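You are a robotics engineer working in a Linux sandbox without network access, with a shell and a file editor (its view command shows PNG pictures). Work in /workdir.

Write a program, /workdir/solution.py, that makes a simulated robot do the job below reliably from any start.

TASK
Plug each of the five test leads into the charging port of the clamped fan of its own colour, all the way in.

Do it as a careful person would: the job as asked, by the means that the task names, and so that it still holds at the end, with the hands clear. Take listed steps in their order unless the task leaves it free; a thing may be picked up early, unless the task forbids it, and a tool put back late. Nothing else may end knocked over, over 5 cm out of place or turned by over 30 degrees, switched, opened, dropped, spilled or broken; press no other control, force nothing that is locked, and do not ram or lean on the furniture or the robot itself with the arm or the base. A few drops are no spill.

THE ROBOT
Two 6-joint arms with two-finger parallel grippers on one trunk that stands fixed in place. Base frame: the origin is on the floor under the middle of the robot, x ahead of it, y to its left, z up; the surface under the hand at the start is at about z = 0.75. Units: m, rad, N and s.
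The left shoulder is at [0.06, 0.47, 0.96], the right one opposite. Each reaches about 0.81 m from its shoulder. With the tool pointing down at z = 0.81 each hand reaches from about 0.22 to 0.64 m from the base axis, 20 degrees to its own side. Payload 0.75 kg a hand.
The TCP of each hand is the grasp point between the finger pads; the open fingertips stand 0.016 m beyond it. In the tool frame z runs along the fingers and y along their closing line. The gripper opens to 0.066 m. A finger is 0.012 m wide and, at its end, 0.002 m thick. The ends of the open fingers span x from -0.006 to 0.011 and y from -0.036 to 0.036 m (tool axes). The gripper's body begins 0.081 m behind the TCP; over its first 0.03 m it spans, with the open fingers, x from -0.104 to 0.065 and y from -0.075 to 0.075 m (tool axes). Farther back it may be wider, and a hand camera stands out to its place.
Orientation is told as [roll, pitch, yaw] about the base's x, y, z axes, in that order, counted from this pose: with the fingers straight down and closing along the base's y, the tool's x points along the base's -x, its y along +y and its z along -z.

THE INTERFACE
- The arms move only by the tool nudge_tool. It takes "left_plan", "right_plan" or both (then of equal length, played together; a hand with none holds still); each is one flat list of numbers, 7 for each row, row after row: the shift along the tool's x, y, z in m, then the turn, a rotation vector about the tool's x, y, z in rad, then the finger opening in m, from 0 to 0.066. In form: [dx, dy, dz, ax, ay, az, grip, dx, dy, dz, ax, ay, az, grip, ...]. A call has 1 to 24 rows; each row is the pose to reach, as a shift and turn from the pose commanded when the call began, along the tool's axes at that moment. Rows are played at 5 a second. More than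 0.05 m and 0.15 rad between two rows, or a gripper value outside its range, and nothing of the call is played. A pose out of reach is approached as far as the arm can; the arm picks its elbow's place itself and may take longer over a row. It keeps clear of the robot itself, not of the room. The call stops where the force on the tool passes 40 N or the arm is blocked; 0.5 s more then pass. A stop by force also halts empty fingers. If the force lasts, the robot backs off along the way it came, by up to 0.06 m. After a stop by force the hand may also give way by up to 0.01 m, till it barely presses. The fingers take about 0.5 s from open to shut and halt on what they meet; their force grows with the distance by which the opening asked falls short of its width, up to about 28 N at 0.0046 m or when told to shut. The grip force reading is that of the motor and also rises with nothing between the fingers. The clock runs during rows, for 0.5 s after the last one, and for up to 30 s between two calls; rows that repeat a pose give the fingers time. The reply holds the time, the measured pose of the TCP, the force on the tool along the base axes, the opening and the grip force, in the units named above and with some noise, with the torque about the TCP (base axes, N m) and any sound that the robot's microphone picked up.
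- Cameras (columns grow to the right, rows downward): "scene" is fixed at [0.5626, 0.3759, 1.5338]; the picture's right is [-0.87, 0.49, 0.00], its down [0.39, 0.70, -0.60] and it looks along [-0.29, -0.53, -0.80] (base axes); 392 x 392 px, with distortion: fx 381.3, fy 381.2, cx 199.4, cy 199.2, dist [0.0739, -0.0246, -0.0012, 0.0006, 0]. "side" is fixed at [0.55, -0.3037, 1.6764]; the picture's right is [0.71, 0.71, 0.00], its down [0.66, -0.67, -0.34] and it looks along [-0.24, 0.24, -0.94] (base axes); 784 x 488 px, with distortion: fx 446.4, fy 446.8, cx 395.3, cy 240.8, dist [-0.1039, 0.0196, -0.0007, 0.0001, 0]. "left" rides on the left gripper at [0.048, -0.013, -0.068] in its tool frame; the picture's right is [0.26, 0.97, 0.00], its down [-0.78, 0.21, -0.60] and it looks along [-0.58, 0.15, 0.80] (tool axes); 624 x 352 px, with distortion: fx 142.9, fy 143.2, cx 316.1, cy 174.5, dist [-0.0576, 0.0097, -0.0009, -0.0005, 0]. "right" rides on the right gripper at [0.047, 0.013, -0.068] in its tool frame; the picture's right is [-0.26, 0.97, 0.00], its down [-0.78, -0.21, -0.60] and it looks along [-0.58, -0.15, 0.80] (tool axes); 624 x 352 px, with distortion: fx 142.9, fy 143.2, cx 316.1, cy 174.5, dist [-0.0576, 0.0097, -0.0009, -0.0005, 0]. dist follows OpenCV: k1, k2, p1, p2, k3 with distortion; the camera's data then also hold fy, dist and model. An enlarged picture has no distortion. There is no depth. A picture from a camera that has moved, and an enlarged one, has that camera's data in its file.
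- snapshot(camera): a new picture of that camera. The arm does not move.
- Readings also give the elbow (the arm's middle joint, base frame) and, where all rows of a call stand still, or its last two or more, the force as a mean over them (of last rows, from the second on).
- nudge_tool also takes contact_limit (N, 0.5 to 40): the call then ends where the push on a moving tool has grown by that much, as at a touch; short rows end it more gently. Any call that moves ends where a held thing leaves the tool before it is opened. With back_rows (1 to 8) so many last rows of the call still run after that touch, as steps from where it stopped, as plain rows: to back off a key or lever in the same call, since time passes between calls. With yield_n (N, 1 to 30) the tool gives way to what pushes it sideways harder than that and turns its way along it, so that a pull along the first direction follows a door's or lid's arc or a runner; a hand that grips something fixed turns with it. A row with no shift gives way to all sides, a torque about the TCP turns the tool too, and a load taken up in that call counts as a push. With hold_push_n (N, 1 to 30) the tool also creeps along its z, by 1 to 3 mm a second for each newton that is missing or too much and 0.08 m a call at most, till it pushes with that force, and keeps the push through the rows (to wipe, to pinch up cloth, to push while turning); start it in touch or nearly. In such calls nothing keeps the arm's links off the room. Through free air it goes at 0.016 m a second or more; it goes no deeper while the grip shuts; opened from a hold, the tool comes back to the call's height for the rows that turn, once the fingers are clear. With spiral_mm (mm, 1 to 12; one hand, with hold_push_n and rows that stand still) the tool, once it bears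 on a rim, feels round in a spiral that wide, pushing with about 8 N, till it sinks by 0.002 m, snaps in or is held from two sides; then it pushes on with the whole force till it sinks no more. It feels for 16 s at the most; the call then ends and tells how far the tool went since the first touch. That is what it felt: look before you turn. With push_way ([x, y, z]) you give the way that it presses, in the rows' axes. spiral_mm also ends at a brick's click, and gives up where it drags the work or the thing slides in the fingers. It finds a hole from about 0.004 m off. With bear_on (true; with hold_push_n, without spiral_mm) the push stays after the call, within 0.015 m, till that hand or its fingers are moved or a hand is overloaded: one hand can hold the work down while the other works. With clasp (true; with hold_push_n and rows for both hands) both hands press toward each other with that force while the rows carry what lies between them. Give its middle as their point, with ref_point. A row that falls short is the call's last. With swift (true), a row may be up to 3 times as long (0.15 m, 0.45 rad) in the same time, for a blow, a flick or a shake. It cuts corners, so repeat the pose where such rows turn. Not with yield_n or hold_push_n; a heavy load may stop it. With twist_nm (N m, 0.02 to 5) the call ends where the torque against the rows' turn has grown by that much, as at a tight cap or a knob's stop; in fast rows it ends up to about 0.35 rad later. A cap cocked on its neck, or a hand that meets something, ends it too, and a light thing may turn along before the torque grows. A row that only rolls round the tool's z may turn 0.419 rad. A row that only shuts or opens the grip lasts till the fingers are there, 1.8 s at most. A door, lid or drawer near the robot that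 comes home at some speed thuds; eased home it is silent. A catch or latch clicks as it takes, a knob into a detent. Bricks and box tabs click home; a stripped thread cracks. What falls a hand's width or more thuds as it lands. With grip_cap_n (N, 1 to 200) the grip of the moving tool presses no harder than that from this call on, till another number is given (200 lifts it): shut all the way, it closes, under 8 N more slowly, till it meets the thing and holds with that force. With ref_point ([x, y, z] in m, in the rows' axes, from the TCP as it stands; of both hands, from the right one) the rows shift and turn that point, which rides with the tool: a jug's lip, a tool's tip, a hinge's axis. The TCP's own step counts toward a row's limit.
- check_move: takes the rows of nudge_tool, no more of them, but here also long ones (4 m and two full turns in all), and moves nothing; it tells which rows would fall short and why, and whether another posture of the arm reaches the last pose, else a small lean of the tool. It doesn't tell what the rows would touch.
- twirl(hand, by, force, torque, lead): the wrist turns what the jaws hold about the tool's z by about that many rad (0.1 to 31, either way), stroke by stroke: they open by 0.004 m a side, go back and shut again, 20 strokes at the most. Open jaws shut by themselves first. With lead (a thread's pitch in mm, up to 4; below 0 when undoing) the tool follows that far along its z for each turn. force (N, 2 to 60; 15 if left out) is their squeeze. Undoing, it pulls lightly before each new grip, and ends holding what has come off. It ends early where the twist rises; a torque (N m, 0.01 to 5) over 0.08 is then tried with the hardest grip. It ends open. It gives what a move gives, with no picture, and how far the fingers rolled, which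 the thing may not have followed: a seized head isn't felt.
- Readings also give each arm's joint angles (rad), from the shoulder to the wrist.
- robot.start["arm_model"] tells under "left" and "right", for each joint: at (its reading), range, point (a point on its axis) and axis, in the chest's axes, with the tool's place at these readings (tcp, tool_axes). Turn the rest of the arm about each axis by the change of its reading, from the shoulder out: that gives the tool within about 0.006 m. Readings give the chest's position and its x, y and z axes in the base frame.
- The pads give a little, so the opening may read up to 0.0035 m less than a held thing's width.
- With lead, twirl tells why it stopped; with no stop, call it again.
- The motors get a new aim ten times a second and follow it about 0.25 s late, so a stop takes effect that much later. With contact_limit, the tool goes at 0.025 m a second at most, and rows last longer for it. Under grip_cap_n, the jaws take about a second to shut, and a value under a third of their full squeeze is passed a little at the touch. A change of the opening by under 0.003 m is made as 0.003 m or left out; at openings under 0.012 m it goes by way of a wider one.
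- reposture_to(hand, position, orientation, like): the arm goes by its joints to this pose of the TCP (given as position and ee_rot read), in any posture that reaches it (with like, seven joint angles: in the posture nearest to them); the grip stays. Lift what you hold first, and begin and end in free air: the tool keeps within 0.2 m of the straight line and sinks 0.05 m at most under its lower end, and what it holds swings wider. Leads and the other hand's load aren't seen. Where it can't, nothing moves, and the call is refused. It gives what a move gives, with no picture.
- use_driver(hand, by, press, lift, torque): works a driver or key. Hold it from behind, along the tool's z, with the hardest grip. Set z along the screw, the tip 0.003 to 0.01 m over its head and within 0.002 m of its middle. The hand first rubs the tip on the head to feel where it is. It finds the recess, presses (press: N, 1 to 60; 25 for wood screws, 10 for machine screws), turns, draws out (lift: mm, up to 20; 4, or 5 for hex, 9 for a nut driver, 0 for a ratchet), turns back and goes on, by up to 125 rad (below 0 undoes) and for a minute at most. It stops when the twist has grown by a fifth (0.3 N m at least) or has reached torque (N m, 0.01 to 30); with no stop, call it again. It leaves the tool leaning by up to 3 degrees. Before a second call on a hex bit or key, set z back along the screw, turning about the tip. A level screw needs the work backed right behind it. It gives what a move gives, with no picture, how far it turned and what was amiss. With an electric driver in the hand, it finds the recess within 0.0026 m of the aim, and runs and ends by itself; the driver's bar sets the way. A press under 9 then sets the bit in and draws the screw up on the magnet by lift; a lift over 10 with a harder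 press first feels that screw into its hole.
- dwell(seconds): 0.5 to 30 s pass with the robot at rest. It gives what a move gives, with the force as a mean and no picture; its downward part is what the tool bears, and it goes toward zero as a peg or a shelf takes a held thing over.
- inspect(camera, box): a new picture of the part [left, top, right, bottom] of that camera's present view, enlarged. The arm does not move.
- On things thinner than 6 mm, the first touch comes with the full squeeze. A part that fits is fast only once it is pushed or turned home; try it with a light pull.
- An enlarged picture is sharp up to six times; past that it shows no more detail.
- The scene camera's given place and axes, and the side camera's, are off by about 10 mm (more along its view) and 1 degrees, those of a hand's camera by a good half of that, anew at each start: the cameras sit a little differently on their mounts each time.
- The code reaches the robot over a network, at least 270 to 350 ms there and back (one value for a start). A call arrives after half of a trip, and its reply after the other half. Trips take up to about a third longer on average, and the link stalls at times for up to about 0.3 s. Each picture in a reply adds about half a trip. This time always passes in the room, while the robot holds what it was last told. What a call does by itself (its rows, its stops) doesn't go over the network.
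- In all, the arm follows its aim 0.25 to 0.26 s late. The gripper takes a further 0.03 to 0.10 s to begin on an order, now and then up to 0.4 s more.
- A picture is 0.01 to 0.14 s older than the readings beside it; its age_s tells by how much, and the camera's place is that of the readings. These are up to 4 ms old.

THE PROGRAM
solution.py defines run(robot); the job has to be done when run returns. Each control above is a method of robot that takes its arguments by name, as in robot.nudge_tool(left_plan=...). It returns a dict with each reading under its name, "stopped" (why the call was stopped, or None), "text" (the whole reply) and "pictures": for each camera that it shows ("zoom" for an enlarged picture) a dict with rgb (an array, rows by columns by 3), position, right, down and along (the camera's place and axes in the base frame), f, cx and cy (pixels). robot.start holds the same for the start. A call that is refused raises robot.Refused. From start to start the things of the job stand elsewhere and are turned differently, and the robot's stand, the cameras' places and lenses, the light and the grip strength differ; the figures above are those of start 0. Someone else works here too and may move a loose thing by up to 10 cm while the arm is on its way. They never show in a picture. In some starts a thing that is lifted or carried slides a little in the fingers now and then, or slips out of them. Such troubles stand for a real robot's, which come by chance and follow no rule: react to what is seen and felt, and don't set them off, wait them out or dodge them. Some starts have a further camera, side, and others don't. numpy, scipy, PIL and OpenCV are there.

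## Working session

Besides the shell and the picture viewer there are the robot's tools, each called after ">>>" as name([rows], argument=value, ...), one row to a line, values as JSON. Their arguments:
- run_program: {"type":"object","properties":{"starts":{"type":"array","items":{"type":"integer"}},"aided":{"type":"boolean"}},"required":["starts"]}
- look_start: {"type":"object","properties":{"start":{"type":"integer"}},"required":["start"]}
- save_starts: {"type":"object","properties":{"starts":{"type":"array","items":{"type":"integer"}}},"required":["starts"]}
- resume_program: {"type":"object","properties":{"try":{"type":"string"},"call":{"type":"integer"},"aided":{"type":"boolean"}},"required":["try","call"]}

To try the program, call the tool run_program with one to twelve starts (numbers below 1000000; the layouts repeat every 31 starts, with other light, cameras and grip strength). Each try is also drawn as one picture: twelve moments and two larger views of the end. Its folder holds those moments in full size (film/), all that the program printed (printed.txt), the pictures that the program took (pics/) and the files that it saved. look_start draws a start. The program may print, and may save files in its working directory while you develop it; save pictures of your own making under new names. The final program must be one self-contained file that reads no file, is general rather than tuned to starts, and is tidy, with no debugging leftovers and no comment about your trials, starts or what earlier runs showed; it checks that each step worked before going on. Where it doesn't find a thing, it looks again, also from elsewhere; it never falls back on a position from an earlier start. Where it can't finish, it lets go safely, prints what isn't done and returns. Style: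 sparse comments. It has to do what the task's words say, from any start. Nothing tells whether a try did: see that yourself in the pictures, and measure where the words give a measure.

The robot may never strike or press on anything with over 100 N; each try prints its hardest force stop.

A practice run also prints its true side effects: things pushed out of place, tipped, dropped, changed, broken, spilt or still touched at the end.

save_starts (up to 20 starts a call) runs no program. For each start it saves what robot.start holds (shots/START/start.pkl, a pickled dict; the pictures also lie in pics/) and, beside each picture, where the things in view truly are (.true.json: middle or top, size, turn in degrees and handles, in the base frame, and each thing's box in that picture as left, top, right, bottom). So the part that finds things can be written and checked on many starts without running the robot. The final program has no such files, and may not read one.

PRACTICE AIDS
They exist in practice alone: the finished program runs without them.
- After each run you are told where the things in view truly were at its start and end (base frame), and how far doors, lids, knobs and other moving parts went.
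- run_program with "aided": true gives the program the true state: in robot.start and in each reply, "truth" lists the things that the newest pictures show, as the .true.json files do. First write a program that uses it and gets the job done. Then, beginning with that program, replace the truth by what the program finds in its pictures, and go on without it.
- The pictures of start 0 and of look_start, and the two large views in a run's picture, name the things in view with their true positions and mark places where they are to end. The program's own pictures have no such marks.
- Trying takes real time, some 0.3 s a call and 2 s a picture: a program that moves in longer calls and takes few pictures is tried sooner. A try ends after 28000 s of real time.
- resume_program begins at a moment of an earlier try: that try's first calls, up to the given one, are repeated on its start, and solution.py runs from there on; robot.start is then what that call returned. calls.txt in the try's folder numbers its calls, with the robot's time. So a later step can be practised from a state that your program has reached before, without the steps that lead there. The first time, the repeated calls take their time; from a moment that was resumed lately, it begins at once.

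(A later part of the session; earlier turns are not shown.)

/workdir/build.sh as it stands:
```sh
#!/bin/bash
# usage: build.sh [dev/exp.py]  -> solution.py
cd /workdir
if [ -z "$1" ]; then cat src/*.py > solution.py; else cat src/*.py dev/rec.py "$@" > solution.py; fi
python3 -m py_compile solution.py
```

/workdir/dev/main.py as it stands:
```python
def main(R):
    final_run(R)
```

```bash
cd /workdir; cat src/g_hand.py
```

```text
# ---------------------------------------------------------------- handling

class Trouble(Exception):
    pass


def port_pose(index, depth=0.0):
    return pose(position=(depth, (index - 2) * PORT_PITCH, 0))


def grip_for(pitch, back=0.0):
    """The tool's pose in a plug's frame: the fingers beside its body, their tips level with its underside."""
    tips = PLUG_MIDDLE + [-0.001 - back, 0, 0.005 * abs(np.sin(pitch)) - BODY[2] / 2]
    return pose(attitude(pitch), tips) @ pose(position=-FINGERTIP)


def backed(tool, distance):
    return tool @ pose(position=-distance * Z)


def gap_to(points, boxes):
    """The gap between these points and boxes, each given as its middle and half size."""
    return min(((np.abs(points - middle) - half).max(1).min() for middle, half in boxes), default=np.inf)


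def room(tool, boxes):
    """The gap that the half-open fingers leave to these boxes."""
    edges = np.vstack([finger(RELEASE, sign, length)[6:] for length in np.arange(0, 0.08, 0.004) for sign in (-1, 1)])
    return gap_to(apply(tool, np.vstack([edges * [1, share, 1] for share in (1, 0.7, 0.4, 0.1)])), boxes)


def palm_clear(tool, filled):
    points = apply(tool, PALM)
    return points[:, 2].min() > 0.008 - PORT_HEIGHT and gap_to(points, solids(filled)) > 0.002


def solids(filled):
    """Boxes around the fixture and the plugs that are in."""
    boxes = [(port_pose(index, HANDLE[0] / 2)[:3, 3], HANDLE / 2) for index in range(5)]
    boxes += [(port_pose(index, -0.017)[:3, 3], (0.017, 0.007, 0.005)) for index in filled]
    return boxes + [((GROMMET[0] + 0.1, 0, -0.03), (0.105, 0.235, 0.07))]


class Hand:
    """What one arm can do at the fixture. Poses passed in and out are in the fixture's frame."""

    def __init__(self, robot, side):
        self.arm = Arm(robot, side)
        self.survey = None
        self.held, self.colour = None, None

    def world(self, T):
        return self.survey.frame @ T

    def local(self, T):
        return inverse(self.survey.frame) @ T

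    def stretch(self, T):
        """How near the arm is to the end of its reach, or its camera to the robot's pedestal."""
        x, _, z = apply(self.world(T), CAMERA_CORNER)
        return max(self.arm.chain.stretch(self.world(T)), REACH - 5 * max(x - PEDESTAL[0], z - PEDESTAL[1]))

    def within_reach(self, T, limit=REACH):
        while self.arm.chain.stretch(T) > limit:
            toward = (self.arm.chain.points[1] - T[:3, 3]) * [1, 1, 0]
            T = moved(T, 0.002 * toward / norm(toward))
        return T

    def above(self, T):
        return self.within_reach(backed(T, max(0, CLEAR_HEIGHT - T[2, 3]) / max(0.6, -T[2, 2])))

    def travel(self, T):
        """Moves the empty hand, over the fans and cords if it has far to go."""
        arm, target = self.arm, self.within_reach(self.world(T))
        near = norm((target - arm.tool)[:2, 3]) < 0.03
        if not ((near or arm.go(self.above(arm.tool), self.above(target))) and arm.go(target, pace=0.02, rest=1)):
            raise Trouble("the hand was stopped on its way")

    def park(self, shift=(0, 0, 0)):
        arm = self.arm
        clear = self.above(arm.tool)
        higher = self.within_reach(moved(clear, np.array([-0.01, 0, max(0, 0.93 - clear[2, 3])])), 0.955)
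        arm.go(clear, higher, pose(attitude(-0.1), np.array([0.31, 0.39 * arm.sign, 1.0]) + shift))

    def best_grip(self, plugs, filled, steepest):
        """The easiest grip that suits a plug at all these places, as (cost, grip); the cost is infinite if none does."""
        best = (np.inf, None)
        cords = [(port_pose(index, -0.05)[:3, 3], (0.025, 0.004, 0.004)) for index in filled]
        for pitch, back in itertools.product(np.arange(-0.05, steepest - 0.01, -0.1), (0, 0.003, 0.006)):
            grip = grip_for(pitch, back)
            stretch = max(self.stretch(plug @ grip) for plug in plugs)
            cost = 0.25 * abs(pitch - PITCH) + 10 * back + max(stretch, 0.9) + 4 * max(stretch - 0.945, 0)
            if stretch < REACH - 0.003 and cost < best[0] and palm_clear(plugs[0] @ grip, filled):
                gap = min(room(plug @ grip, solids(filled)) for plug in plugs)
                cost += 30 * max(0.007 - gap, 0) + 10 * max(0.004 - room(plugs[0] @ grip, cords), 0)
                if gap > 0.002 and cost < best[0]:
                    best = (cost, grip)
        return best

    # Calibration

    def find_fingers(self):
        arm, nominal, fits = self.arm, self.arm.mount, []
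        for shift in ((0, 0, 0), (0.08, -0.08 * arm.sign, -0.04), (0.04, -0.2 * arm.sign, 0)):
            self.park(shift)
            views = []
            for opening in (0.025, 0.06):
                arm.set_grip(opening)
                views.append(arm.look(apply(arm.tool, FINGERTIP - 0.01 * Z), 3.5))
            fits.append(fit_mount(views, nominal))
            if fits[-1][1] > 0.75:
                break
        arm.mount = max(fits, key=lambda found: found[1])[0]
        log('fingers', [round(f[1], 2) for f in fits], mm(difference(np.eye(4), inverse(nominal) @ arm.mount)))

    def find_fixture(self):
        """Finds the fans and calibrates the arm on their ports. Returns their colours from right to left."""
        arm, mount = self.arm, self.arm.mount
        for x, y, z, pitch in ((0.33, 0.06, 1.02, -0.3), (0.3, 0.0, 1.05, -0.2), (0.42, 0.08, 1.02, -0.4),
                               (0.34, 0.2, 1.05, -0.3), (0.28, 0.06, 1.0, -0.45)):
            arm.offsets, arm.mount, arm.grip = np.zeros(6), mount, OPEN
            arm.go(self.within_reach(pose(attitude(pitch), (x, y * arm.sign, z)), 0.955), rest=1)
            view = arm.look()
            fans = find_fans(view, arm.camera(view))
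            if fans:
                self.survey = Survey(arm, view, fans[1])
                with contextlib.suppress(Trouble):
                    if self.sight_ports():
                        return fans[0]
                self.park()
            log('FIXTURE MISSED', fans)
        raise Trouble("the fans were not found")

    def sight_ports(self):
        arm, survey = self.arm, self.survey
        near = [index for index in range(5)[::-arm.sign] if self.stretch(port_pose(index) @ grip_for(PITCH)) < 0.95]
        outer, middle, inner = (near[0], near[len(near) // 2], near[-1]) if near else (2 + 2 * arm.sign,) * 3
        inward = -arm.sign * Y
        for index, offset, pitch, spread in ((middle, [-0.07, 0, 0.05], -0.4, 0),
                                             (middle, [-0.04, 0, 0.06] - 0.02 * inward, -0.45, 2),
                                             (outer, [-0.085, 0, -0.01] + 0.01 * inward, -0.35, 0),
                                             (outer, [-0.03, 0, 0.02], -0.35, 0),
                                             (inner, [-0.085, 0, -0.01], -0.35, 0),
                                             (inner, [-0.03, 0, 0.02], -0.35, 0)):
            self.travel(port_pose(index) @ pose(attitude(pitch), offset))
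            for other in sorted(range(max(0, index - spread), min(5, index + spread + 1)), key=lambda k: abs(k - index)):
                if spread == 0 or other != index:
                    self.sight_port(other)
            if len(survey.sightings) == 5 and spread:
                return False
        return survey.agreeing() >= max(5, len(survey.sightings) - 7)

    def sight_port(self, index):
        arm, survey = self.arm, self.survey
        here = arm.lens.at(arm.joints, arm.width)
        if survey.hidden(here, index):
            return False
        return survey.sight(arm.look(survey.port(index)[:3, 3], 6 if survey.doubt(here, index) < 0.004 else 3.5), index)

    def preview(self, index, grip):
        """Sights a port from the posture in which the plug will go in."""
        self.arm.grip = OPEN
        self.travel(port_pose(index, -0.008) @ grip)
        seen = self.sight_port(index)
        log('sight', seen, self.survey.residuals(self.survey.x)[-2:].round(1))

    # Looking for plugs

    def scan(self, y, filled):
        arm = self.arm
        arm.grip = OPEN
        self.travel(self.local(self.within_reach(self.world(pose(attitude(-0.25), (-0.055, y, 0.09))), 0.955)))
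        view = arm.look(apply(arm.camera(), (0, -0.62, 1)), 1.8)
        return TableMap(view, self.local(arm.camera(view)), arm.mount, filled)

    def look_at(self, plug, grip, distance=0.03):
        arm = self.arm
        arm.grip = 0.05
        self.travel(backed(plug @ grip, distance))
        view = arm.look(apply(self.world(plug), PLUG_MIDDLE), 6)
        return view, self.local(arm.camera(view))

    def measure_lying(self, plug, grip, colour, least):
        """A close look at a loose plug: its exact pose, or None if less than this share of it is seen."""
        for distance in (0.03, 0.055):
            view, camera = self.look_at(plug, grip, distance)
            found, share = plug_on_table(view, camera, self.arm.mount, plug, colour)
            log('lying', round(share, 2), mm(apply(found, PLUG_MIDDLE) - [0, 0, LYING]), Rotation.from_matrix(found[:3, :3]).as_euler('xyz').round(2))
            if share > least:
                return found
        return None

    def measure_seated(self, index, grip, colour):
        """A close look at the plug in a port: its pose and how far it is from home, or None."""
        home = self.local(self.survey.port(index)) @ pose(position=TIP[0] * X)
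        for distance in (0.03, 0.05):
            view, camera = self.look_at(home, grip, distance)
            found, share = plug_in_port(view, camera, self.arm.mount, home, colour)
            log('seated', colour, round(share, 2), round(body_colours(view, inverse(camera) @ found)[colour], 2), mm(difference(home, found)))
            if share > 0.5:
                error = difference(home, found)
                return found, max(-error[0], 0.012 * abs(error[5]))
        return None

    def measure_held(self):
        arm = self.arm
        if arm.width < 0.0095:
            raise Trouble("the plug slipped out")
        view = arm.look(apply(arm.tool @ self.held, PLUG_MIDDLE + 0.002 * X), 6)
        held, share = plug_in_hand(view, arm.mount, self.held, self.colour)
        log('held', round(share, 2), mm(difference(np.eye(4), inverse(self.held) @ held)), arm.width)
        if share > 0.35:
            self.held = held
            shares = body_colours(view, inverse(arm.mount) @ held)
            other = max(("white", *TINTED), key=shares.get)
            if shares[other] > 0.5 and shares[self.colour] < 0.1 and (other, self.colour) != ("white", "black"):
                self.colour = other
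                raise Trouble(f"the {other} plug was taken for it")

    # Moving plugs

    def advance(self, target, point, way, gaps, tolerance):
        """Leads the tool along a line, by way of these distances from the target. True if its point arrives on line."""
        arm = self.arm
        for gap in gaps + gaps[-1:] * 5:
            if not arm.steer(moved(target, -gap * way)):
                raise Trouble("the hand was stopped")
            error = apply(arm.tool, point) - apply(target, point)
            log('  0.0', mm(error + MOUTH * way * (abs(way[2]) < .1)), mm(arm.sag).round(), level=2)
            along = error @ way
            if gap == gaps[-1] and norm(error - along * way) < tolerance and along > -gap - 0.0015:
                return True
        return False

    def grasp(self, plug, grip, colour):
        """Shuts the fingers on a plug; higher up if a cord lies beside it."""
        arm, target = self.arm, self.world(plug @ grip)
        gaps = np.array([0.014, 0.011, 0.007, 0.0035, 0.001]) + 0.004 * abs(plug[2, 1])
        arm.grip = 0.02
        arm.go(backed(target, 0.017), pace=0.008)
        self.advance(target, FINGERTIP, target[:3, 2], list(gaps), 0.0012)
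        for again in (True, False):
            arm.set_grip(0.0)
            gap = (apply(arm.tool, FINGERTIP) - apply(target, FINGERTIP)) @ self.world(plug)[:3, :3]
            log('pick', mm(gap), arm.width)
            if 0.0102 < arm.width < 0.0126:
                self.held, self.colour = inverse(grip) @ pose(position=-gap * [1, 0, 1]), colour
                return
            if arm.width < 0.0102 or not again:
                break
            arm.set_grip(0.02)
            arm.go(moved(target, 0.014 * Z), pace=0.005)
            self.advance(target, FINGERTIP, -Z, [0.011, 0.007, 0.0035], 0.0012)
        self.let_go()
        raise Trouble("the fingers did not close on the plug")

    def pick(self, plug, grip, colour):
        self.grasp(plug, grip, colour)
        self.carry(moved(plug, np.array([min(-0.003, -0.015 - plug[0, 3]), 0, 0.02])))
        self.measure_held()

    def plug(self):
        return self.local(self.arm.tool @ self.held)

    def carry(self, *plugs):
        stops = [self.within_reach(self.world(plug @ inverse(self.held)), REACH + 0.005) for plug in plugs]
        if not self.arm.go(*stops, pace=0.012, rest=1):
            raise Trouble("the hand was stopped while carrying")

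    def bring(self, goal, filled):
        """Carries the held plug to the goal, around the plugs that are already in."""
        (x, y, z), end = self.plug()[:3, 3], goal[1, 3]
        passed = [port for port in (port_pose(index)[1, 3] for index in filled) if min(y, end) - 0.04 < port < max(y, end) + 0.04]
        if passed:
            last = end if goal[2, 3] < -0.01 else np.clip(end, min(passed) - 0.04, max(passed) + 0.04)
            stops = [(-0.05, y, z), (-0.05, y, 0.02), (-0.05, last, 0.02)]
        else:
            stops = [(min(x, -0.03), y, max(z, goal[2, 3]))]
        self.carry(*[pose(position=stop) for stop in stops], goal)

    def let_go(self):
        arm = self.arm
        arm.relax()
        arm.set_grip(RELEASE)
        self.held = None
        arm.go(self.within_reach(backed(arm.tool, 0.032)), pace=0.008, rest=1)

    def lay_down(self, spot, filled):
        self.bring(moved(spot, 0.03 * Z), filled)
        self.carry(moved(spot, 0.012 * Z))
        self.advance(self.world(spot @ inverse(self.held)), FINGERTIP, -Z, [0.008, 0.004, 0.0015], 0.005)
        self.let_go()

    # Plugging in

    def from_port(self, index):
        """The shift and turn of the held plug's end from a port's mouth."""
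        return difference(np.eye(4), inverse(self.survey.port(index)) @ self.arm.tool @ self.held)

    def lead_in(self, index, offset):
        """Brings the held plug's end to a port's mouth. True if it arrives on line."""
        port = self.survey.port(index)
        target = port @ pose(position=offset + MOUTH * X) @ inverse(self.held)
        return self.advance(target, self.held[:3, 3], port[:3, 0], [0.014, 0.01, 0.007, 0.004, 0.002, 0.0], 0.0009)

    def press(self, index, offset):
        """Pushes harder step by step, for as long as the plug keeps on line. True once it snaps home."""
        arm, port, push, progress = self.arm, self.survey.port(index), 0.0, 0.0
        arm.sounds = ""
        while push < 32:
            before = self.from_port(index)[0]
            if progress < 0.001:
                push += 2.5
                arm.add_push(self.held[:3, 3], port[:3, 0], 2.5)
            free = arm.steer(port @ pose(position=offset + (before + 0.0006) * X) @ inverse(self.held))
            depth, *aside = self.from_port(index)[:3] - offset
            progress = depth - before
            log(' %4.1f' % push, mm(self.from_port(index)[:3]), arm.force.round(), mm(arm.sag + arm.load).round(), arm.sounds, level=2)
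            jammed = push > 9 and depth < min(ENTERED, 0.00018 * push - 0.0006)
            astray = norm(aside) > 0.0016 + 0.15 * max(depth - 0.002, 0) or depth > TIP[0] + 0.0035
            if "snap" in arm.sounds or jammed or astray or not free or arm.width < 0.0095:
                break
        arm.relax()
        return "snap" in arm.sounds

    def withdraw(self, index):
        """Draws the held plug straight out of a port."""
        port = self.survey.port(index)
        self.advance(port @ pose(position=-0.014 * X) @ inverse(self.held), self.held[:3, 3], -port[:3, 0],
                     [0.012, 0.008, 0.004, 0.0], 0.003)

    def pull_out(self, index):
        """Pulls harder step by step until the held plug is out of its port."""
        arm, port = self.arm, self.survey.port(index)
        for _ in range(12):
            arm.add_push(self.held[:3, 3], -port[:3, 0], 2.5)
            if not arm.steer(moved(arm.tool, -0.0006 * port[:3, 0])) or self.from_port(index)[0] < ENTERED:
                break
            log('   pull', mm(self.from_port(index)[:3]), arm.sounds)
        arm.relax()
        if self.from_port(index)[0] > ENTERED:
            self.let_go()
            raise Trouble("the plug did not come out")
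        self.withdraw(index)
        self.measure_held()

    def insert(self, index):
        """Plugs the held plug in and lets go. True if it was heard to snap home."""
        pushes_inside = 0
        for y, z in [(0, 0)] * 4 + [(0, 0.8), (0, -0.8), (0.8, 0), (-0.8, 0), (0, 0), (0, 1.5), (0, -1.5), (0, 0)]:
            error = self.from_port(index)
            if error[0] > ENTERED and norm(error[1:3]) < 0.002 and norm(error[3:]) < 0.1:
                pushes_inside += 1
                snapped = self.press(index, error[:3] * [0, 0.5, 0.5])
            else:
                if error[0] > -0.008:
                    self.withdraw(index)
                self.measure_held()
                tool, offset = port_pose(index, TIP[0]) @ inverse(self.held), np.array([0, y, z]) / 1000
                if room(tool, solids(())) < 0.001 or self.stretch(tool) > REACH + 0.003 or tool[2, 2] > -0.7:
                    raise Trouble("the plug sits badly in the fingers")
                snapped = self.lead_in(index, offset) and self.press(index, offset)
            log('push', snapped, mm(self.from_port(index)[:3]), self.arm.sounds, 'sighted')
            if snapped or pushes_inside == 2:
                self.let_go()
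                return snapped
        self.withdraw(index)
        raise Trouble("the plug did not go in")
```

```bash
cd /workdir; cat src/h_job.py; cat dev/rec.py; cat odd.sh brief.sh
```

```text
# ---------------------------------------------------------------- the job

def side_of(plug):
    return apply(plug, PLUG_MIDDLE)[1]


def excess(value, scale):
    return (max(value, 0.0) / scale) ** 2


class Job:
    def __init__(self, robot):
        self.robot = robot
        self.hands = [Hand(robot, side) for side in ("left", "right")]
        self.active = None
        self.ports, self.anchors, self.lying, self.taken_from = {}, {}, {}, {}
        self.latched, self.seated = set(), set()
        self.misses = {colour: [] for colour in COLOURS}
        self.failures, self.helps = dict.fromkeys(COLOURS, 0), dict.fromkeys(COLOURS, 0)

    def use(self, hand):
        if self.active not in (None, hand):
            self.active.park()
        self.active = hand
        return hand

    def prepare(self):
        for hand in self.hands:
            hand.park()
        tables = []
        for hand in self.hands:
            self.use(hand).find_fingers()
            self.ports = {colour: index for index, colour in enumerate(hand.find_fixture())}
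            log(hand.arm.side, ' '.join(self.ports), hand.survey.agreeing(), len(hand.survey.sightings) - 5, mm(hand.survey.x[:6]), mm(hand.survey.x[12:16]))
            tables.append(hand.scan(0.1 * hand.arm.sign, ()))
        cords = sum(table.cords() for table in tables)
        self.anchors = {colour: grommet(index) for colour, index in zip(COLOURS, linear_sum_assignment(-cords)[1])}
        log('anchors', linear_sum_assignment(-cords)[1], cords.max(1).round(2))
        self.note(tables)

    def waiting(self):
        return [colour for colour in self.ports if colour not in self.seated]

    def filled(self):
        return [self.ports[colour] for colour in self.seated]

    def home(self, colour):
        return port_pose(self.ports[colour], TIP[0])

    # Finding plugs

    def sightings(self, tables):
        """The likeliest place of each plug that is still to be found, as (score, pose)."""
        best = {}
        for table in tables:
            for score, colour, plug in table.plugs(self.waiting()):
                score -= 0.3 * sum(norm((plug - miss)[:2, 3]) < 0.015 for miss in self.misses[colour])
                tethered = norm(apply(plug, PLUG_MIDDLE) - self.anchors[colour]) < CORD + 0.02
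                if tethered and colour not in self.lying and score > best.get(colour, (0.45,))[0]:
                    best[colour] = (score, plug)
        return best

    def note(self, tables):
        for colour, (score, plug) in self.sightings(tables).items():
            log('  seen', colour, round(score, 2), mm(apply(plug, PLUG_MIDDLE)[:2]), round(heading(plug), 2), level=2)
            if score > 0.65:
                self.lying[colour] = plug

    def search(self, colour, y):
        """Looks for a plug from several places, and last of all in its port."""
        self.lying.pop(colour, None)
        anchor, tables, score = self.anchors[colour][1], [], 0.0
        for y in (y, anchor - 0.04 * np.sign(y - anchor), anchor - 0.12, anchor + 0.1):
            station = pose(attitude(PITCH), (0, y, 0))
            hand = min(self.hands, key=lambda hand: max(hand.stretch(station), 0.95) + 1e-3 * (hand is not self.active))
            tables.append(self.use(hand).scan(y, self.filled()))
            score, plug = self.sightings(tables).get(colour, (0.0, None))
            if score > 0.8:
                break
        if score:
            log('  seen', colour, round(score, 2), mm(apply(plug, PLUG_MIDDLE)[:2]), round(heading(plug), 2), level=2)
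            self.lying[colour] = plug
            return
        self.misses[colour] = []
        if not self.confirm(colour):
            raise Trouble("the plug was not found")

    # Planning

    def overhang(self, colour, y):
        """How much this lead, once plugged in, hinders picking up a plug that lies at y."""
        port, anchor = side_of(self.home(colour)), self.anchors[colour][1]
        toward = np.sign(port - anchor)
        under = min(0.06 + (port - y) * toward, max((y - anchor) * toward - 0.015, 0.06 - abs(y - port)))
        return min(excess(under, 0.015), 6.0)

    def spot_cost(self, colour, y, places, done):
        """How bad it is to lay a plug at y, with the loose plugs at `places` and the leads in `done` plugged in."""
        anchor = self.anchors[colour][1]
        cost = sum(self.overhang(other, y) for other in done) + 2 * ((y - anchor) * (places[colour] - anchor) < 0)
        cost += excess(abs(y - anchor) - 0.09, 0.03) + excess(abs(y) - 0.23, 0.01)
        cost += sum(excess(0.035 - abs(y - place), 0.01) for other, place in places.items() if other != colour)
        return cost + sum(excess(0.022 - abs(y - anchor[1]), 0.025 if other in done else 0.01)
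                          for other, anchor in self.anchors.items())

    def rehearse(self, order):
        """The cost of plugging in this order, and its steps; a plug that a lead would cover is moved aside first."""
        places = {colour: side_of(self.lying[colour]) for colour in order}
        cost, steps, done = 0.0, [], list(self.seated)
        for colour in order:
            port = side_of(self.home(colour))
            beyond = port + np.sign(port - self.anchors[colour][1]) * np.array([0.043, 0.052, 0.063])
            for other in order[order.index(colour) + 1:]:
                effort, y = min((1 + self.overhang(colour, y) + self.spot_cost(other, y, places, done), y) for y in beyond)
                cost += min(effort, self.overhang(colour, places[other]))
                if effort + self.failures[other] < self.overhang(colour, places[other]):
                    places[other] = y
                    steps.append((other, y))
            start = places.pop(colour)
            cost += 0.1 * sum((side_of(self.home(other)) - start) * (side_of(self.home(other)) - port) < 0 for other in done)
            swept = sorted((start, port, self.anchors[colour][1]))
            cost += sum(swept[0] < place < swept[2] for place in places.values())
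            steps.append((colour, None))
            done.append(colour)
        return cost, steps

    def in_the_way(self, colour):
        """The last plugged lead that runs right over this plug, or crosses its lead if it keeps failing; or None."""
        def stretch(colour):
            return sorted((self.anchors[colour][1], side_of(self.home(colour))))

        for other in reversed(self.taken_from):
            over = colour in self.lying and abs(side_of(self.lying[colour]) - side_of(self.home(other))) < 0.026
            crosses = stretch(other)[0] < stretch(colour)[1] and stretch(colour)[0] < stretch(other)[1]
            stuck = self.failures[colour] > 2 + 2 * self.helps[colour]
            if other in self.seated and self.helps[colour] < 3 and (over or crosses and stuck):
                return other
        return None

    def choose(self, plugs, steepest, hands=None):
        """The hand and grip that suit a plug at all these places, or None."""
        options = [(*hand.best_grip(plugs, self.filled(), steepest), hand) for hand in hands or self.hands]
        cost, grip, hand = min(options, key=lambda option: option[0] + 0.01 * (option[2] is not self.active))
        return None if grip is None else (hand, grip)

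    def free_spots(self, colour, near):
        """Places to lay a plug, best first."""
        places = {other: side_of(plug) for other, plug in self.lying.items() if other in self.waiting()}
        places[colour] = self.anchors[colour][1]
        ys = sorted(span(0.24, 0.008), key=lambda y: self.spot_cost(colour, y, places, self.seated) + 10 * abs(y - near))
        return [lying_at(SPOT_X, y) for y in ys[:30]]

    # Doing

    def take(self, colour, goal, steepest):
        """Looks closely at a plug and picks it up for the goal. None if it lay elsewhere and the plan needs redoing."""
        guess = self.lying[colour]
        hand, grip = self.choose([guess, goal], steepest)
        log('TAKE', colour, hand.arm.side, 'pitch', round(np.arcsin(grip[0, 2]), 2), 'to', mm(goal[:3, 3]))
        if goal[2, 3] > LYING:
            self.use(hand).preview(self.ports[colour], grip)
        plug = self.use(hand).measure_lying(guess, grip, colour, max(0.25, 0.45 - 0.1 * self.failures[colour]))
        if plug is None:
            self.misses[colour].append(guess)
            self.search(colour, side_of(guess))
            return None
        poses = [levelled(plug, share) for share in (1, 0.6, 0.3)]
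        plug = self.lying[colour] = next((T for T in poses if self.choose([T, goal], steepest)), poses[-1])
        choice = self.choose([plug, goal], steepest, [hand])
        change = choice and difference(guess @ grip, plug @ choice[1])
        if choice is None or norm(change[:3]) > 0.016 or norm(change[3:]) > 0.4:
            return None
        del self.lying[colour]
        self.misses[colour] = []
        hand.pick(plug, choice[1], colour)
        return hand

    def move(self, colour, spots):
        """Lays a plug at the first of these spots that it can be brought to and plugged in from."""
        spot = next((spot for spot in spots if self.choose([self.lying[colour], spot], -0.75)
                     and self.choose([spot, self.home(colour)], -0.65)), None)
        if spot is None:
            self.misses[colour].append(self.lying.pop(colour))
            raise Trouble("the plug is out of reach")
        hand = self.take(colour, spot, -0.75)
        if hand:
            hand.lay_down(spot, self.filled())
            self.search(colour, side_of(spot))

    def plug_in(self, colour):
        y = side_of(self.lying[colour])
        if not self.choose([self.lying[colour], self.home(colour)], -0.65):
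            return self.move(colour, self.free_spots(colour, y))
        hand = self.take(colour, self.home(colour), -0.65)
        if hand:
            self.taken_from.pop(colour, None)
            self.taken_from[colour] = y
            hand.bring(port_pose(self.ports[colour], -0.018), self.filled())
            self.insert(hand, colour)
            if not self.confirm(colour):
                raise Trouble("the plug did not stay in")

    def insert(self, hand, colour):
        self.latched.discard(colour)
        if hand.insert(self.ports[colour]):
            self.latched.add(colour)

    def confirm(self, colour):
        """Looks whether a plug is straight and all the way in; grips and pushes it anew if not, or if it never snapped."""
        self.seated.discard(colour)
        index, home = self.ports[colour], [self.home(colour)]
        for regrips in range(4):
            others = [hand for hand in self.hands if hand is not self.active]
            hand, grip = regrips > 0 and self.choose(home, -0.65, others) or self.choose(home, -0.65)
            found = self.use(hand).measure_seated(index, grip, colour)
            if found is None:
                break
            plug, shortfall = found
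            if shortfall < 0.002 and colour in self.latched or shortfall < 0.001 and regrips > 1:
                self.latched.add(colour)
                self.seated.add(colour)
                return True
            if regrips < 3:
                hand.grasp(plug, grip, colour)
                self.insert(hand, colour)
        self.latched.discard(colour)
        return False

    def unplug(self, colour):
        """Takes a lead out again and lays it back where it came from."""
        index, home = self.ports[colour], self.home(colour)
        self.seated.discard(colour)
        self.latched.discard(colour)
        log('TROUBLE unplug', colour)
        for spot in self.free_spots(colour, self.taken_from[colour]):
            if choice := self.choose([home, spot], -0.65):
                hand, grip = choice
                if found := self.use(hand).measure_seated(index, grip, colour):
                    hand.grasp(found[0], grip, colour)
                    hand.pull_out(index)
                    hand.lay_down(spot, self.filled())
                return self.search(colour, side_of(spot))

    def set_down(self):
        """Frees the hand after a trouble: a plug that is still held is laid on the table."""
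        hand = self.active
        if hand is None or hand.held is None:
            return
        with contextlib.suppress(Trouble, self.robot.Refused):
            if hand.arm.width > 0.0095:
                spots = [spot for spot in self.free_spots(hand.colour, side_of(hand.plug()))
                         if hand.stretch(spot @ inverse(hand.held)) < REACH]
                if spots:
                    hand.lay_down(spots[0], self.filled())
        if hand.held is not None:
            hand.let_go()

    def attempt(self, colour, action, *arguments):
        try:
            action(colour, *arguments)
        except (Trouble, self.robot.Refused) as trouble:
            print(f"{colour} lead: {trouble}")
            log('TROUBLE', colour, trouble)
            self.failures[colour] += 1
            self.set_down()

    def step(self):
        """Does the next thing. False if there is nothing left to try."""
        hopeful = [colour for colour in self.waiting() if self.failures[colour] < 9]
        lost = [colour for colour in hopeful if colour not in self.lying]
        known = [colour for colour in hopeful if colour in self.lying]
        hindered = [colour for colour in hopeful if self.in_the_way(colour)]
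        if hindered:
            self.attempt(self.in_the_way(hindered[0]), self.unplug)
            self.helps[hindered[0]] += 1
            self.lying.pop(hindered[0], None)
        elif lost and (not known or self.failures[lost[0]] < 5):
            self.attempt(lost[0], self.search, self.anchors[lost[0]][1] - 0.03)
        elif known:
            cost, steps = min(map(self.rehearse, itertools.permutations(known)), key=lambda plan: plan[0])
            log('plan', round(cost, 2), ' '.join(c + ('' if y is None else '>%d' % (y * 1000)) for c, y in steps))
            colour, y = steps[0]
            if y is None:
                self.attempt(colour, self.plug_in)
            else:
                self.attempt(colour, self.move, [lying_at(SPOT_X, y)])
        return bool(hopeful)

    def work(self):
        self.prepare()
        for _ in range(90):
            if not self.step():
                before = len(self.seated)
                for colour in sorted(self.seated, key=self.ports.get, reverse=self.active.arm.sign > 0):
                    self.attempt(colour, self.confirm)
                if len(self.seated) == before:
                    return


def run(robot):
    job = Job(robot)
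    try:
        job.work()
    except (Trouble, robot.Refused) as trouble:
        print("Stopped:", trouble)
    finally:
        job.set_down()
        if job.active:
            job.active.park()
    missing = [colour for colour in COLOURS if colour not in job.seated]
    print("Not plugged in: " + ", ".join(missing) if missing else "All five leads are plugged in.")


import pickle, time, sys, base64, zlib
np.set_printoptions(precision=4, suppress=True, linewidth=170)
LOG = []
class Rec:
    def __init__(s, robot):
        s._r = robot; s.start = robot.start; s.Refused = robot.Refused; s.n = 0; s.truth = robot.start.get('truth'); s.tag = ''
        LOG.append(dict(name='start', kw={}, r=robot.start, tag=''))
    def __getattr__(s, name):
        f = getattr(s._r, name)
        def call(**kw):
            r = f(**kw); s.n += 1
            if r.get('truth'): s.truth = r['truth']
            fr = sys._getframe(1); names = []
            while fr and len(names) < 7: names.append(fr.f_code.co_name); fr = fr.f_back
            tag = next((n for n in names if n not in ('look', '_hook', 'look_at', 'play', 'go', 'call')), '')
            LOG.append(dict(name=name, kw=kw, r=r, tag=s.tag or tag))
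            if name == 'nudge_tool' and [l for l in extra(r) if not l.startswith('stops so far')]: log('   !', tag, *extra(r))
            return r
        return call
REC = []
def log(*a, level=1):
    t = ' '.join(str(x) for x in a); n = REC[0].n if REC else 0
    open('full.txt', 'a').write(f'[{n}] {t}\n')
def save(): pickle.dump(LOG, open('log.pkl', 'wb'))
def tru(T, name):
    for t in T or []:
        if t['name'] == name: return t
def mm(v): return np.round(np.asarray(v) * 1000, 1)
def extra(r): return [l for l in r['text'].split('\n') if not l.startswith(('left_', 'right_', 'chest', 'clock')) and 'joints allow' not in l]
def dump(name, **objs):
    for o in objs.values():
        if isinstance(o, Arm): o._robot, o.robot = o.robot, None
    import copy
    def plain(o):
        if isinstance(o, (Arm, Chain, View, Survey)): return ('obj', type(o).__name__, {k: plain(v) for k, v in o.__dict__.items() if k not in ('robot', '_robot', 'arm', 'rgb', 'reply')})
        if isinstance(o, (list, tuple)): return type(o)(plain(v) for v in o)
        return o
    pickle.dump({k: plain(v) for k, v in objs.items()}, open(name, 'wb'))
    for o in objs.values():
        if isinstance(o, Arm): o.robot = o._robot
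def undump(data):
    def build(o):
        if isinstance(o, tuple) and len(o) == 3 and isinstance(o[0], str) and o[0] == 'obj':
            n = globals()[o[1]].__new__(globals()[o[1]]); n.__dict__.update({k: build(v) for k, v in o[2].items()}); return n
        if isinstance(o, (list, tuple)): return type(o)(build(v) for v in o)
        return o
    return {k: build(v) for k, v in pickle.loads(data).items()}
_look = Arm.look
def _hook(arm, *a, **k):
    v = _look(arm, *a, **k); fr = sys._getframe(1); loc = {}
    for _ in range(4):
        for key in ('self', 'plug', 'colour', 'index'):
            if fr and key in fr.f_locals: loc.setdefault(key, fr.f_locals[key])
        fr = fr and fr.f_back
    h = loc.pop('self')
    if getattr(h, 'survey', None): LOG[-1]['ctx'] = dict(dict(camera=h.local(arm.camera(v)), mount=arm.mount, width=v.width, frame=h.survey.frame, held=h.held, side=arm.side, colour=h.colour), **loc)
    return v
final_run = run
def run(robot):
    Arm.look = _hook
    R = Rec(robot); REC.append(R)
    try: main(R)
    finally: save()
#!/bin/bash
# only the noteworthy bits of each start
./brief.sh $1 | grep -oE "^== .*|TROUBLE.*|FIXTURE.*|! .*|FAIL\([^)]*\)|[LH]0\.[0-6][0-9]*(\[[^]]*\])?|H[01]\.[0-9]*\[[^]]*\]|S[a-z][a-z]0\.[0-6][0-9]*/[^ ]*|sight[^ ]*|nosnap|w(1[3-9]|[0-9])\.[0-9]|F\[\(0\.[0-8][^]]*\]" | cut -c1-120 | tr '\n' ' ' | sed 's/== /\n/g'; echo
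#!/bin/bash
# usage: brief.sh RUNPREFIX  -> compact digest of each start
for d in /workdir/runs/$1_start*; do echo "== $(basename $d)"; python3 - $d <<'P'
import sys,re
out=[]
for l in open(sys.argv[1]+'/full.txt'):
    n,t=l.rstrip().split('] ',1); n=n[1:]; w=t.split()
    nums=lambda s:[float(x) for x in re.findall(r'-?\d+\.?\d*',s)]
    if w[0] in('TAKE',): out.append(f"\n{n}:{w[1]} {w[2][0]}{w[4]} {'in' if abs(nums(t)[-1])<1 else 'mv'}")
    elif w[0]=='lying': out.append(f"L{w[1]}")
    elif w[0]=='pick': v=nums(t); out.append(f"P({v[0]:.0f},{v[1]:.0f},{v[2]:.0f} w{v[3]*1000:.1f})")
    elif w[0]=='held': v=nums(t); out.append(f"H{w[1]}"+(f"[dx{v[1]:.0f} dz{v[3]:.0f} p{v[5]:.0f}]" if max(abs(v[1]),abs(v[3]))>2.5 or abs(v[5])>120 else ''))
    elif w[0]=='push': v=nums(t); out.append(('OK' if w[1]=='True' else 'FAIL')+f"({v[0]},{v[1]},{v[2]})"+('' if 'snap' in t or w[1]!='True' else 'nosnap')+('' if 'sighted' in t else 'u'))
    elif w[0]=='seated': v=nums(t); out.append(f"S{w[1][:2]}{w[2]}/{v[2]}")
    elif w[0]=='sight' and (w[1]!='True' or max(map(abs,nums(t)))>2.5): out.append(t.replace(' ',''))
    elif w[0]=='!' and 'snap' not in t: out.append(f"\n  {n} "+re.sub(r'stops so far: \d+, the hardest at \d+ N','',t).strip()[:110]+'\n')
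    elif w[0] in('TROUBLE','FIXTURE','ERR'): out.append(f"\n  {n} "+t[:100])
    elif w[0] in('left','right'): out.append(f"{w[0]} {w[6]}/{w[7]}")
    elif w[0]=='fingers': out.append('F'+t[8:t.index(']')+1].replace('np.float64',''))
print(' '.join(out))
P
done
```

```bash
cd /workdir; ./build.sh dev/main.py
```

```text
(no output)
```

>>> run_program(starts=[66,67,68,69,70,71], aided=true)

```text
start 66: the program ran to its end; ended at 503 s after 324 calls; force stops 0; side effects: none; picture: runs/035_start66/film.png
truly, at the start (base frame, m): black test lead middle [0.401, 0.178, 0.753]; black plug middle [0.397, 0.153, 0.754], turned -87.0 degrees; pink test lead middle [0.409, 0.112, 0.753]; pink plug middle [0.419, 0.093, 0.754], turned -94.0 degrees; white test lead middle [0.411, 0.025, 0.753]; white plug middle [0.43, 0.0, 0.754], turned -95.0 degrees; blue test lead middle [0.415, -0.078, 0.753]; blue plug middle [0.444, -0.113, 0.754], turned -95.0 degrees; yellow test lead middle [0.412, -0.147, 0.753]; yellow plug middle [0.434, -0.167, 0.754], turned -84.0 degrees
truly, at the end (base frame, m): black test lead middle [0.421, 0.134, 0.789]; black plug middle [0.441, 0.08, 0.817], turned -90.0 degrees; pink test lead middle [0.43, 0.153, 0.781]; pink plug middle [0.441, 0.16, 0.817], turned -90.0 degrees; white test lead middle [0.419, -0.026, 0.785]; white plug middle [0.441, -0.08, 0.817], turned -90.0 degrees; blue test lead middle [0.419, -0.105, 0.784]; blue plug middle [0.441, -0.16, 0.817], turned -90.0 degrees; yellow test lead middle [0.442, -0.058, 0.771]; yellow plug middle [0.441, 0.0, 0.817], turned -90.0 degrees
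All five leads are plugged in.

start 67: the program ran to its end; ended at 549 s after 328 calls; force stops 0; side effects: none; picture: runs/035_start67/film.png
truly, at the start (base frame, m): black test lead middle [0.398, 0.222, 0.753]; black plug middle [0.384, 0.189, 0.754], turned -91.0 degrees; pink test lead middle [0.4, 0.162, 0.753]; pink plug middle [0.386, 0.141, 0.754], turned -95.0 degrees; white test lead middle [0.398, 0.066, 0.753]; white plug middle [0.385, 0.033, 0.754], turned -94.0 degrees; blue test lead middle [0.401, -0.006, 0.753]; blue plug middle [0.394, -0.029, 0.754], turned -90.0 degrees; yellow test lead middle [0.412, -0.113, 0.753]; yellow plug middle [0.434, -0.142, 0.754], turned -83.0 degrees
truly, at the end (base frame, m): black test lead middle [0.421, 0.185, 0.791]; black plug middle [0.441, 0.13, 0.817], turned -90.0 degrees; pink test lead middle [0.429, 0.199, 0.786]; pink plug middle [0.441, 0.21, 0.818], turned -90.0 degrees; white test lead middle [0.42, 0.025, 0.787]; white plug middle [0.441, -0.03, 0.817], turned -90.0 degrees; blue test lead middle [0.421, -0.056, 0.79]; blue plug middle [0.441, -0.11, 0.817], turned -90.0 degrees; yellow test lead middle [0.441, -0.009, 0.774]; yellow plug middle [0.441, 0.05, 0.817], turned -90.0 degrees
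All five leads are plugged in.

start 68: the program ran to its end; ended at 563 s after 346 calls; force stops 0; side effects: none; picture: runs/035_start68/film.png
truly, at the start (base frame, m): black test lead middle [0.356, 0.219, 0.753]; black plug middle [0.366, 0.188, 0.754], turned -91.0 degrees; pink test lead middle [0.351, 0.161, 0.753]; pink plug middle [0.342, 0.137, 0.754], turned -97.0 degrees; white test lead middle [0.348, 0.082, 0.753]; white plug middle [0.326, 0.061, 0.754], turned -94.0 degrees; blue test lead middle [0.368, -0.033, 0.753]; blue plug middle [0.4, -0.062, 0.754], turned -85.0 degrees; yellow test lead middle [0.347, -0.107, 0.753]; yellow plug middle [0.331, -0.142, 0.754], turned -83.0 degrees
truly, at the end (base frame, m): black test lead middle [0.37, 0.183, 0.788]; black plug middle [0.391, 0.13, 0.817], turned -90.0 degrees; pink test lead middle [0.38, 0.2, 0.784]; pink plug middle [0.391, 0.21, 0.817], turned -90.0 degrees; white test lead middle [0.372, 0.028, 0.791]; white plug middle [0.391, -0.03, 0.817], turned -90.0 degrees; blue test lead middle [0.369, -0.055, 0.787]; blue plug middle [0.391, -0.11, 0.817], turned -90.0 degrees; yellow test lead middle [0.39, -0.01, 0.776]; yellow plug middle [0.391, 0.05, 0.817], turned -90.0 degrees
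All five leads are plugged in.

start 69: the program ran to its end; ended at 458 s after 295 calls; force stops 0; side effects: none; picture: runs/035_start69/film.png
truly, at the start (base frame, m): black test lead middle [0.297, 0.117, 0.753]; black plug middle [0.276, 0.078, 0.754], turned -93.0 degrees; pink test lead middle [0.31, 0.045, 0.753]; pink plug middle [0.329, 0.021, 0.754], turned -89.0 degrees; white test lead middle [0.313, -0.02, 0.753]; white plug middle [0.333, -0.037, 0.754], turned -89.0 degrees; blue test lead middle [0.302, -0.112, 0.753]; blue plug middle [0.302, -0.139, 0.754], turned -92.0 degrees; yellow test lead middle [0.317, -0.229, 0.753]; yellow plug middle [0.345, -0.27, 0.754], turned -86.0 degrees
truly, at the end (base frame, m): black test lead middle [0.32, 0.088, 0.789]; black plug middle [0.341, 0.03, 0.817], turned -90.0 degrees; pink test lead middle [0.329, 0.102, 0.779]; pink plug middle [0.341, 0.11, 0.816], turned -90.0 degrees; white test lead middle [0.319, -0.076, 0.785]; white plug middle [0.341, -0.13, 0.817], turned -90.0 degrees; blue test lead middle [0.321, -0.157, 0.789]; blue plug middle [0.341, -0.21, 0.817], turned -90.0 degrees; yellow test lead middle [0.341, -0.109, 0.773]; yellow plug middle [0.341, -0.05, 0.817], turned -90.0 degrees
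All five leads are plugged in.

start 70: the program ran to its end; ended at 504 s after 319 calls; force stops 0; side effects: none; picture: runs/035_start70/film.png
truly, at the start (base frame, m): black test lead middle [0.352, 0.166, 0.753]; black plug middle [0.353, 0.131, 0.754], turned -89.0 degrees; pink test lead middle [0.347, 0.106, 0.753]; pink plug middle [0.323, 0.088, 0.754], turned -83.0 degrees; white test lead middle [0.348, 0.011, 0.753]; white plug middle [0.335, -0.017, 0.754], turned -82.0 degrees; blue test lead middle [0.346, -0.066, 0.753]; blue plug middle [0.322, -0.093, 0.754], turned -83.0 degrees; yellow test lead middle [0.354, -0.15, 0.753]; yellow plug middle [0.361, -0.179, 0.754], turned -88.0 degrees
truly, at the end (base frame, m): black test lead middle [0.371, 0.133, 0.788]; black plug middle [0.391, 0.08, 0.817], turned -90.0 degrees; pink test lead middle [0.383, 0.15, 0.783]; pink plug middle [0.391, 0.16, 0.817], turned -90.0 degrees; white test lead middle [0.371, -0.025, 0.787]; white plug middle [0.391, -0.08, 0.817], turned -90.0 degrees; blue test lead middle [0.371, -0.101, 0.79]; blue plug middle [0.391, -0.16, 0.817], turned -90.0 degrees; yellow test lead middle [0.389, -0.06, 0.773]; yellow plug middle [0.391, 0.0, 0.817], turned -90.0 degrees
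All five leads are plugged in.

start 71: the program ran to its end; ended at 511 s after 316 calls; force stops 0; side effects: none; picture: runs/035_start71/film.png
truly, at the start (base frame, m): black test lead middle [0.363, 0.166, 0.753]; black plug middle [0.389, 0.137, 0.754], turned -89.0 degrees; pink test lead middle [0.361, 0.097, 0.753]; pink plug middle [0.38, 0.069, 0.754], turned -94.0 degrees; white test lead middle [0.353, 0.021, 0.753]; white plug middle [0.355, -0.005, 0.754], turned -93.0 degrees; blue test lead middle [0.368, -0.045, 0.753]; blue plug middle [0.391, -0.062, 0.754], turned -91.0 degrees; yellow test lead middle [0.367, -0.122, 0.753]; yellow plug middle [0.391, -0.142, 0.754], turned -96.0 degrees
truly, at the end (base frame, m): black test lead middle [0.369, 0.135, 0.785]; black plug middle [0.391, 0.08, 0.817], turned -90.0 degrees; pink test lead middle [0.38, 0.153, 0.779]; pink plug middle [0.391, 0.16, 0.817], turned -90.0 degrees; white test lead middle [0.37, -0.028, 0.787]; white plug middle [0.391, -0.08, 0.817], turned -90.0 degrees; blue test lead middle [0.369, -0.105, 0.785]; blue plug middle [0.391, -0.16, 0.817], turned -90.0 degrees; yellow test lead middle [0.394, -0.058, 0.772]; yellow plug middle [0.391, 0.0, 0.817], turned -90.0 degrees
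All five leads are plugged in.
```

```bash
cd /workdir; ./odd.sh 035; mkdir -p old/src_035; cp src/*.py old/src_035/; ./build.sh dev/drop.py
```

```text
035_start66 
035_start67 
035_start68 FAIL(0.1,0.4,-0.5) 
035_start69 
035_start70 H0.67 
035_start71 H0.69 
```

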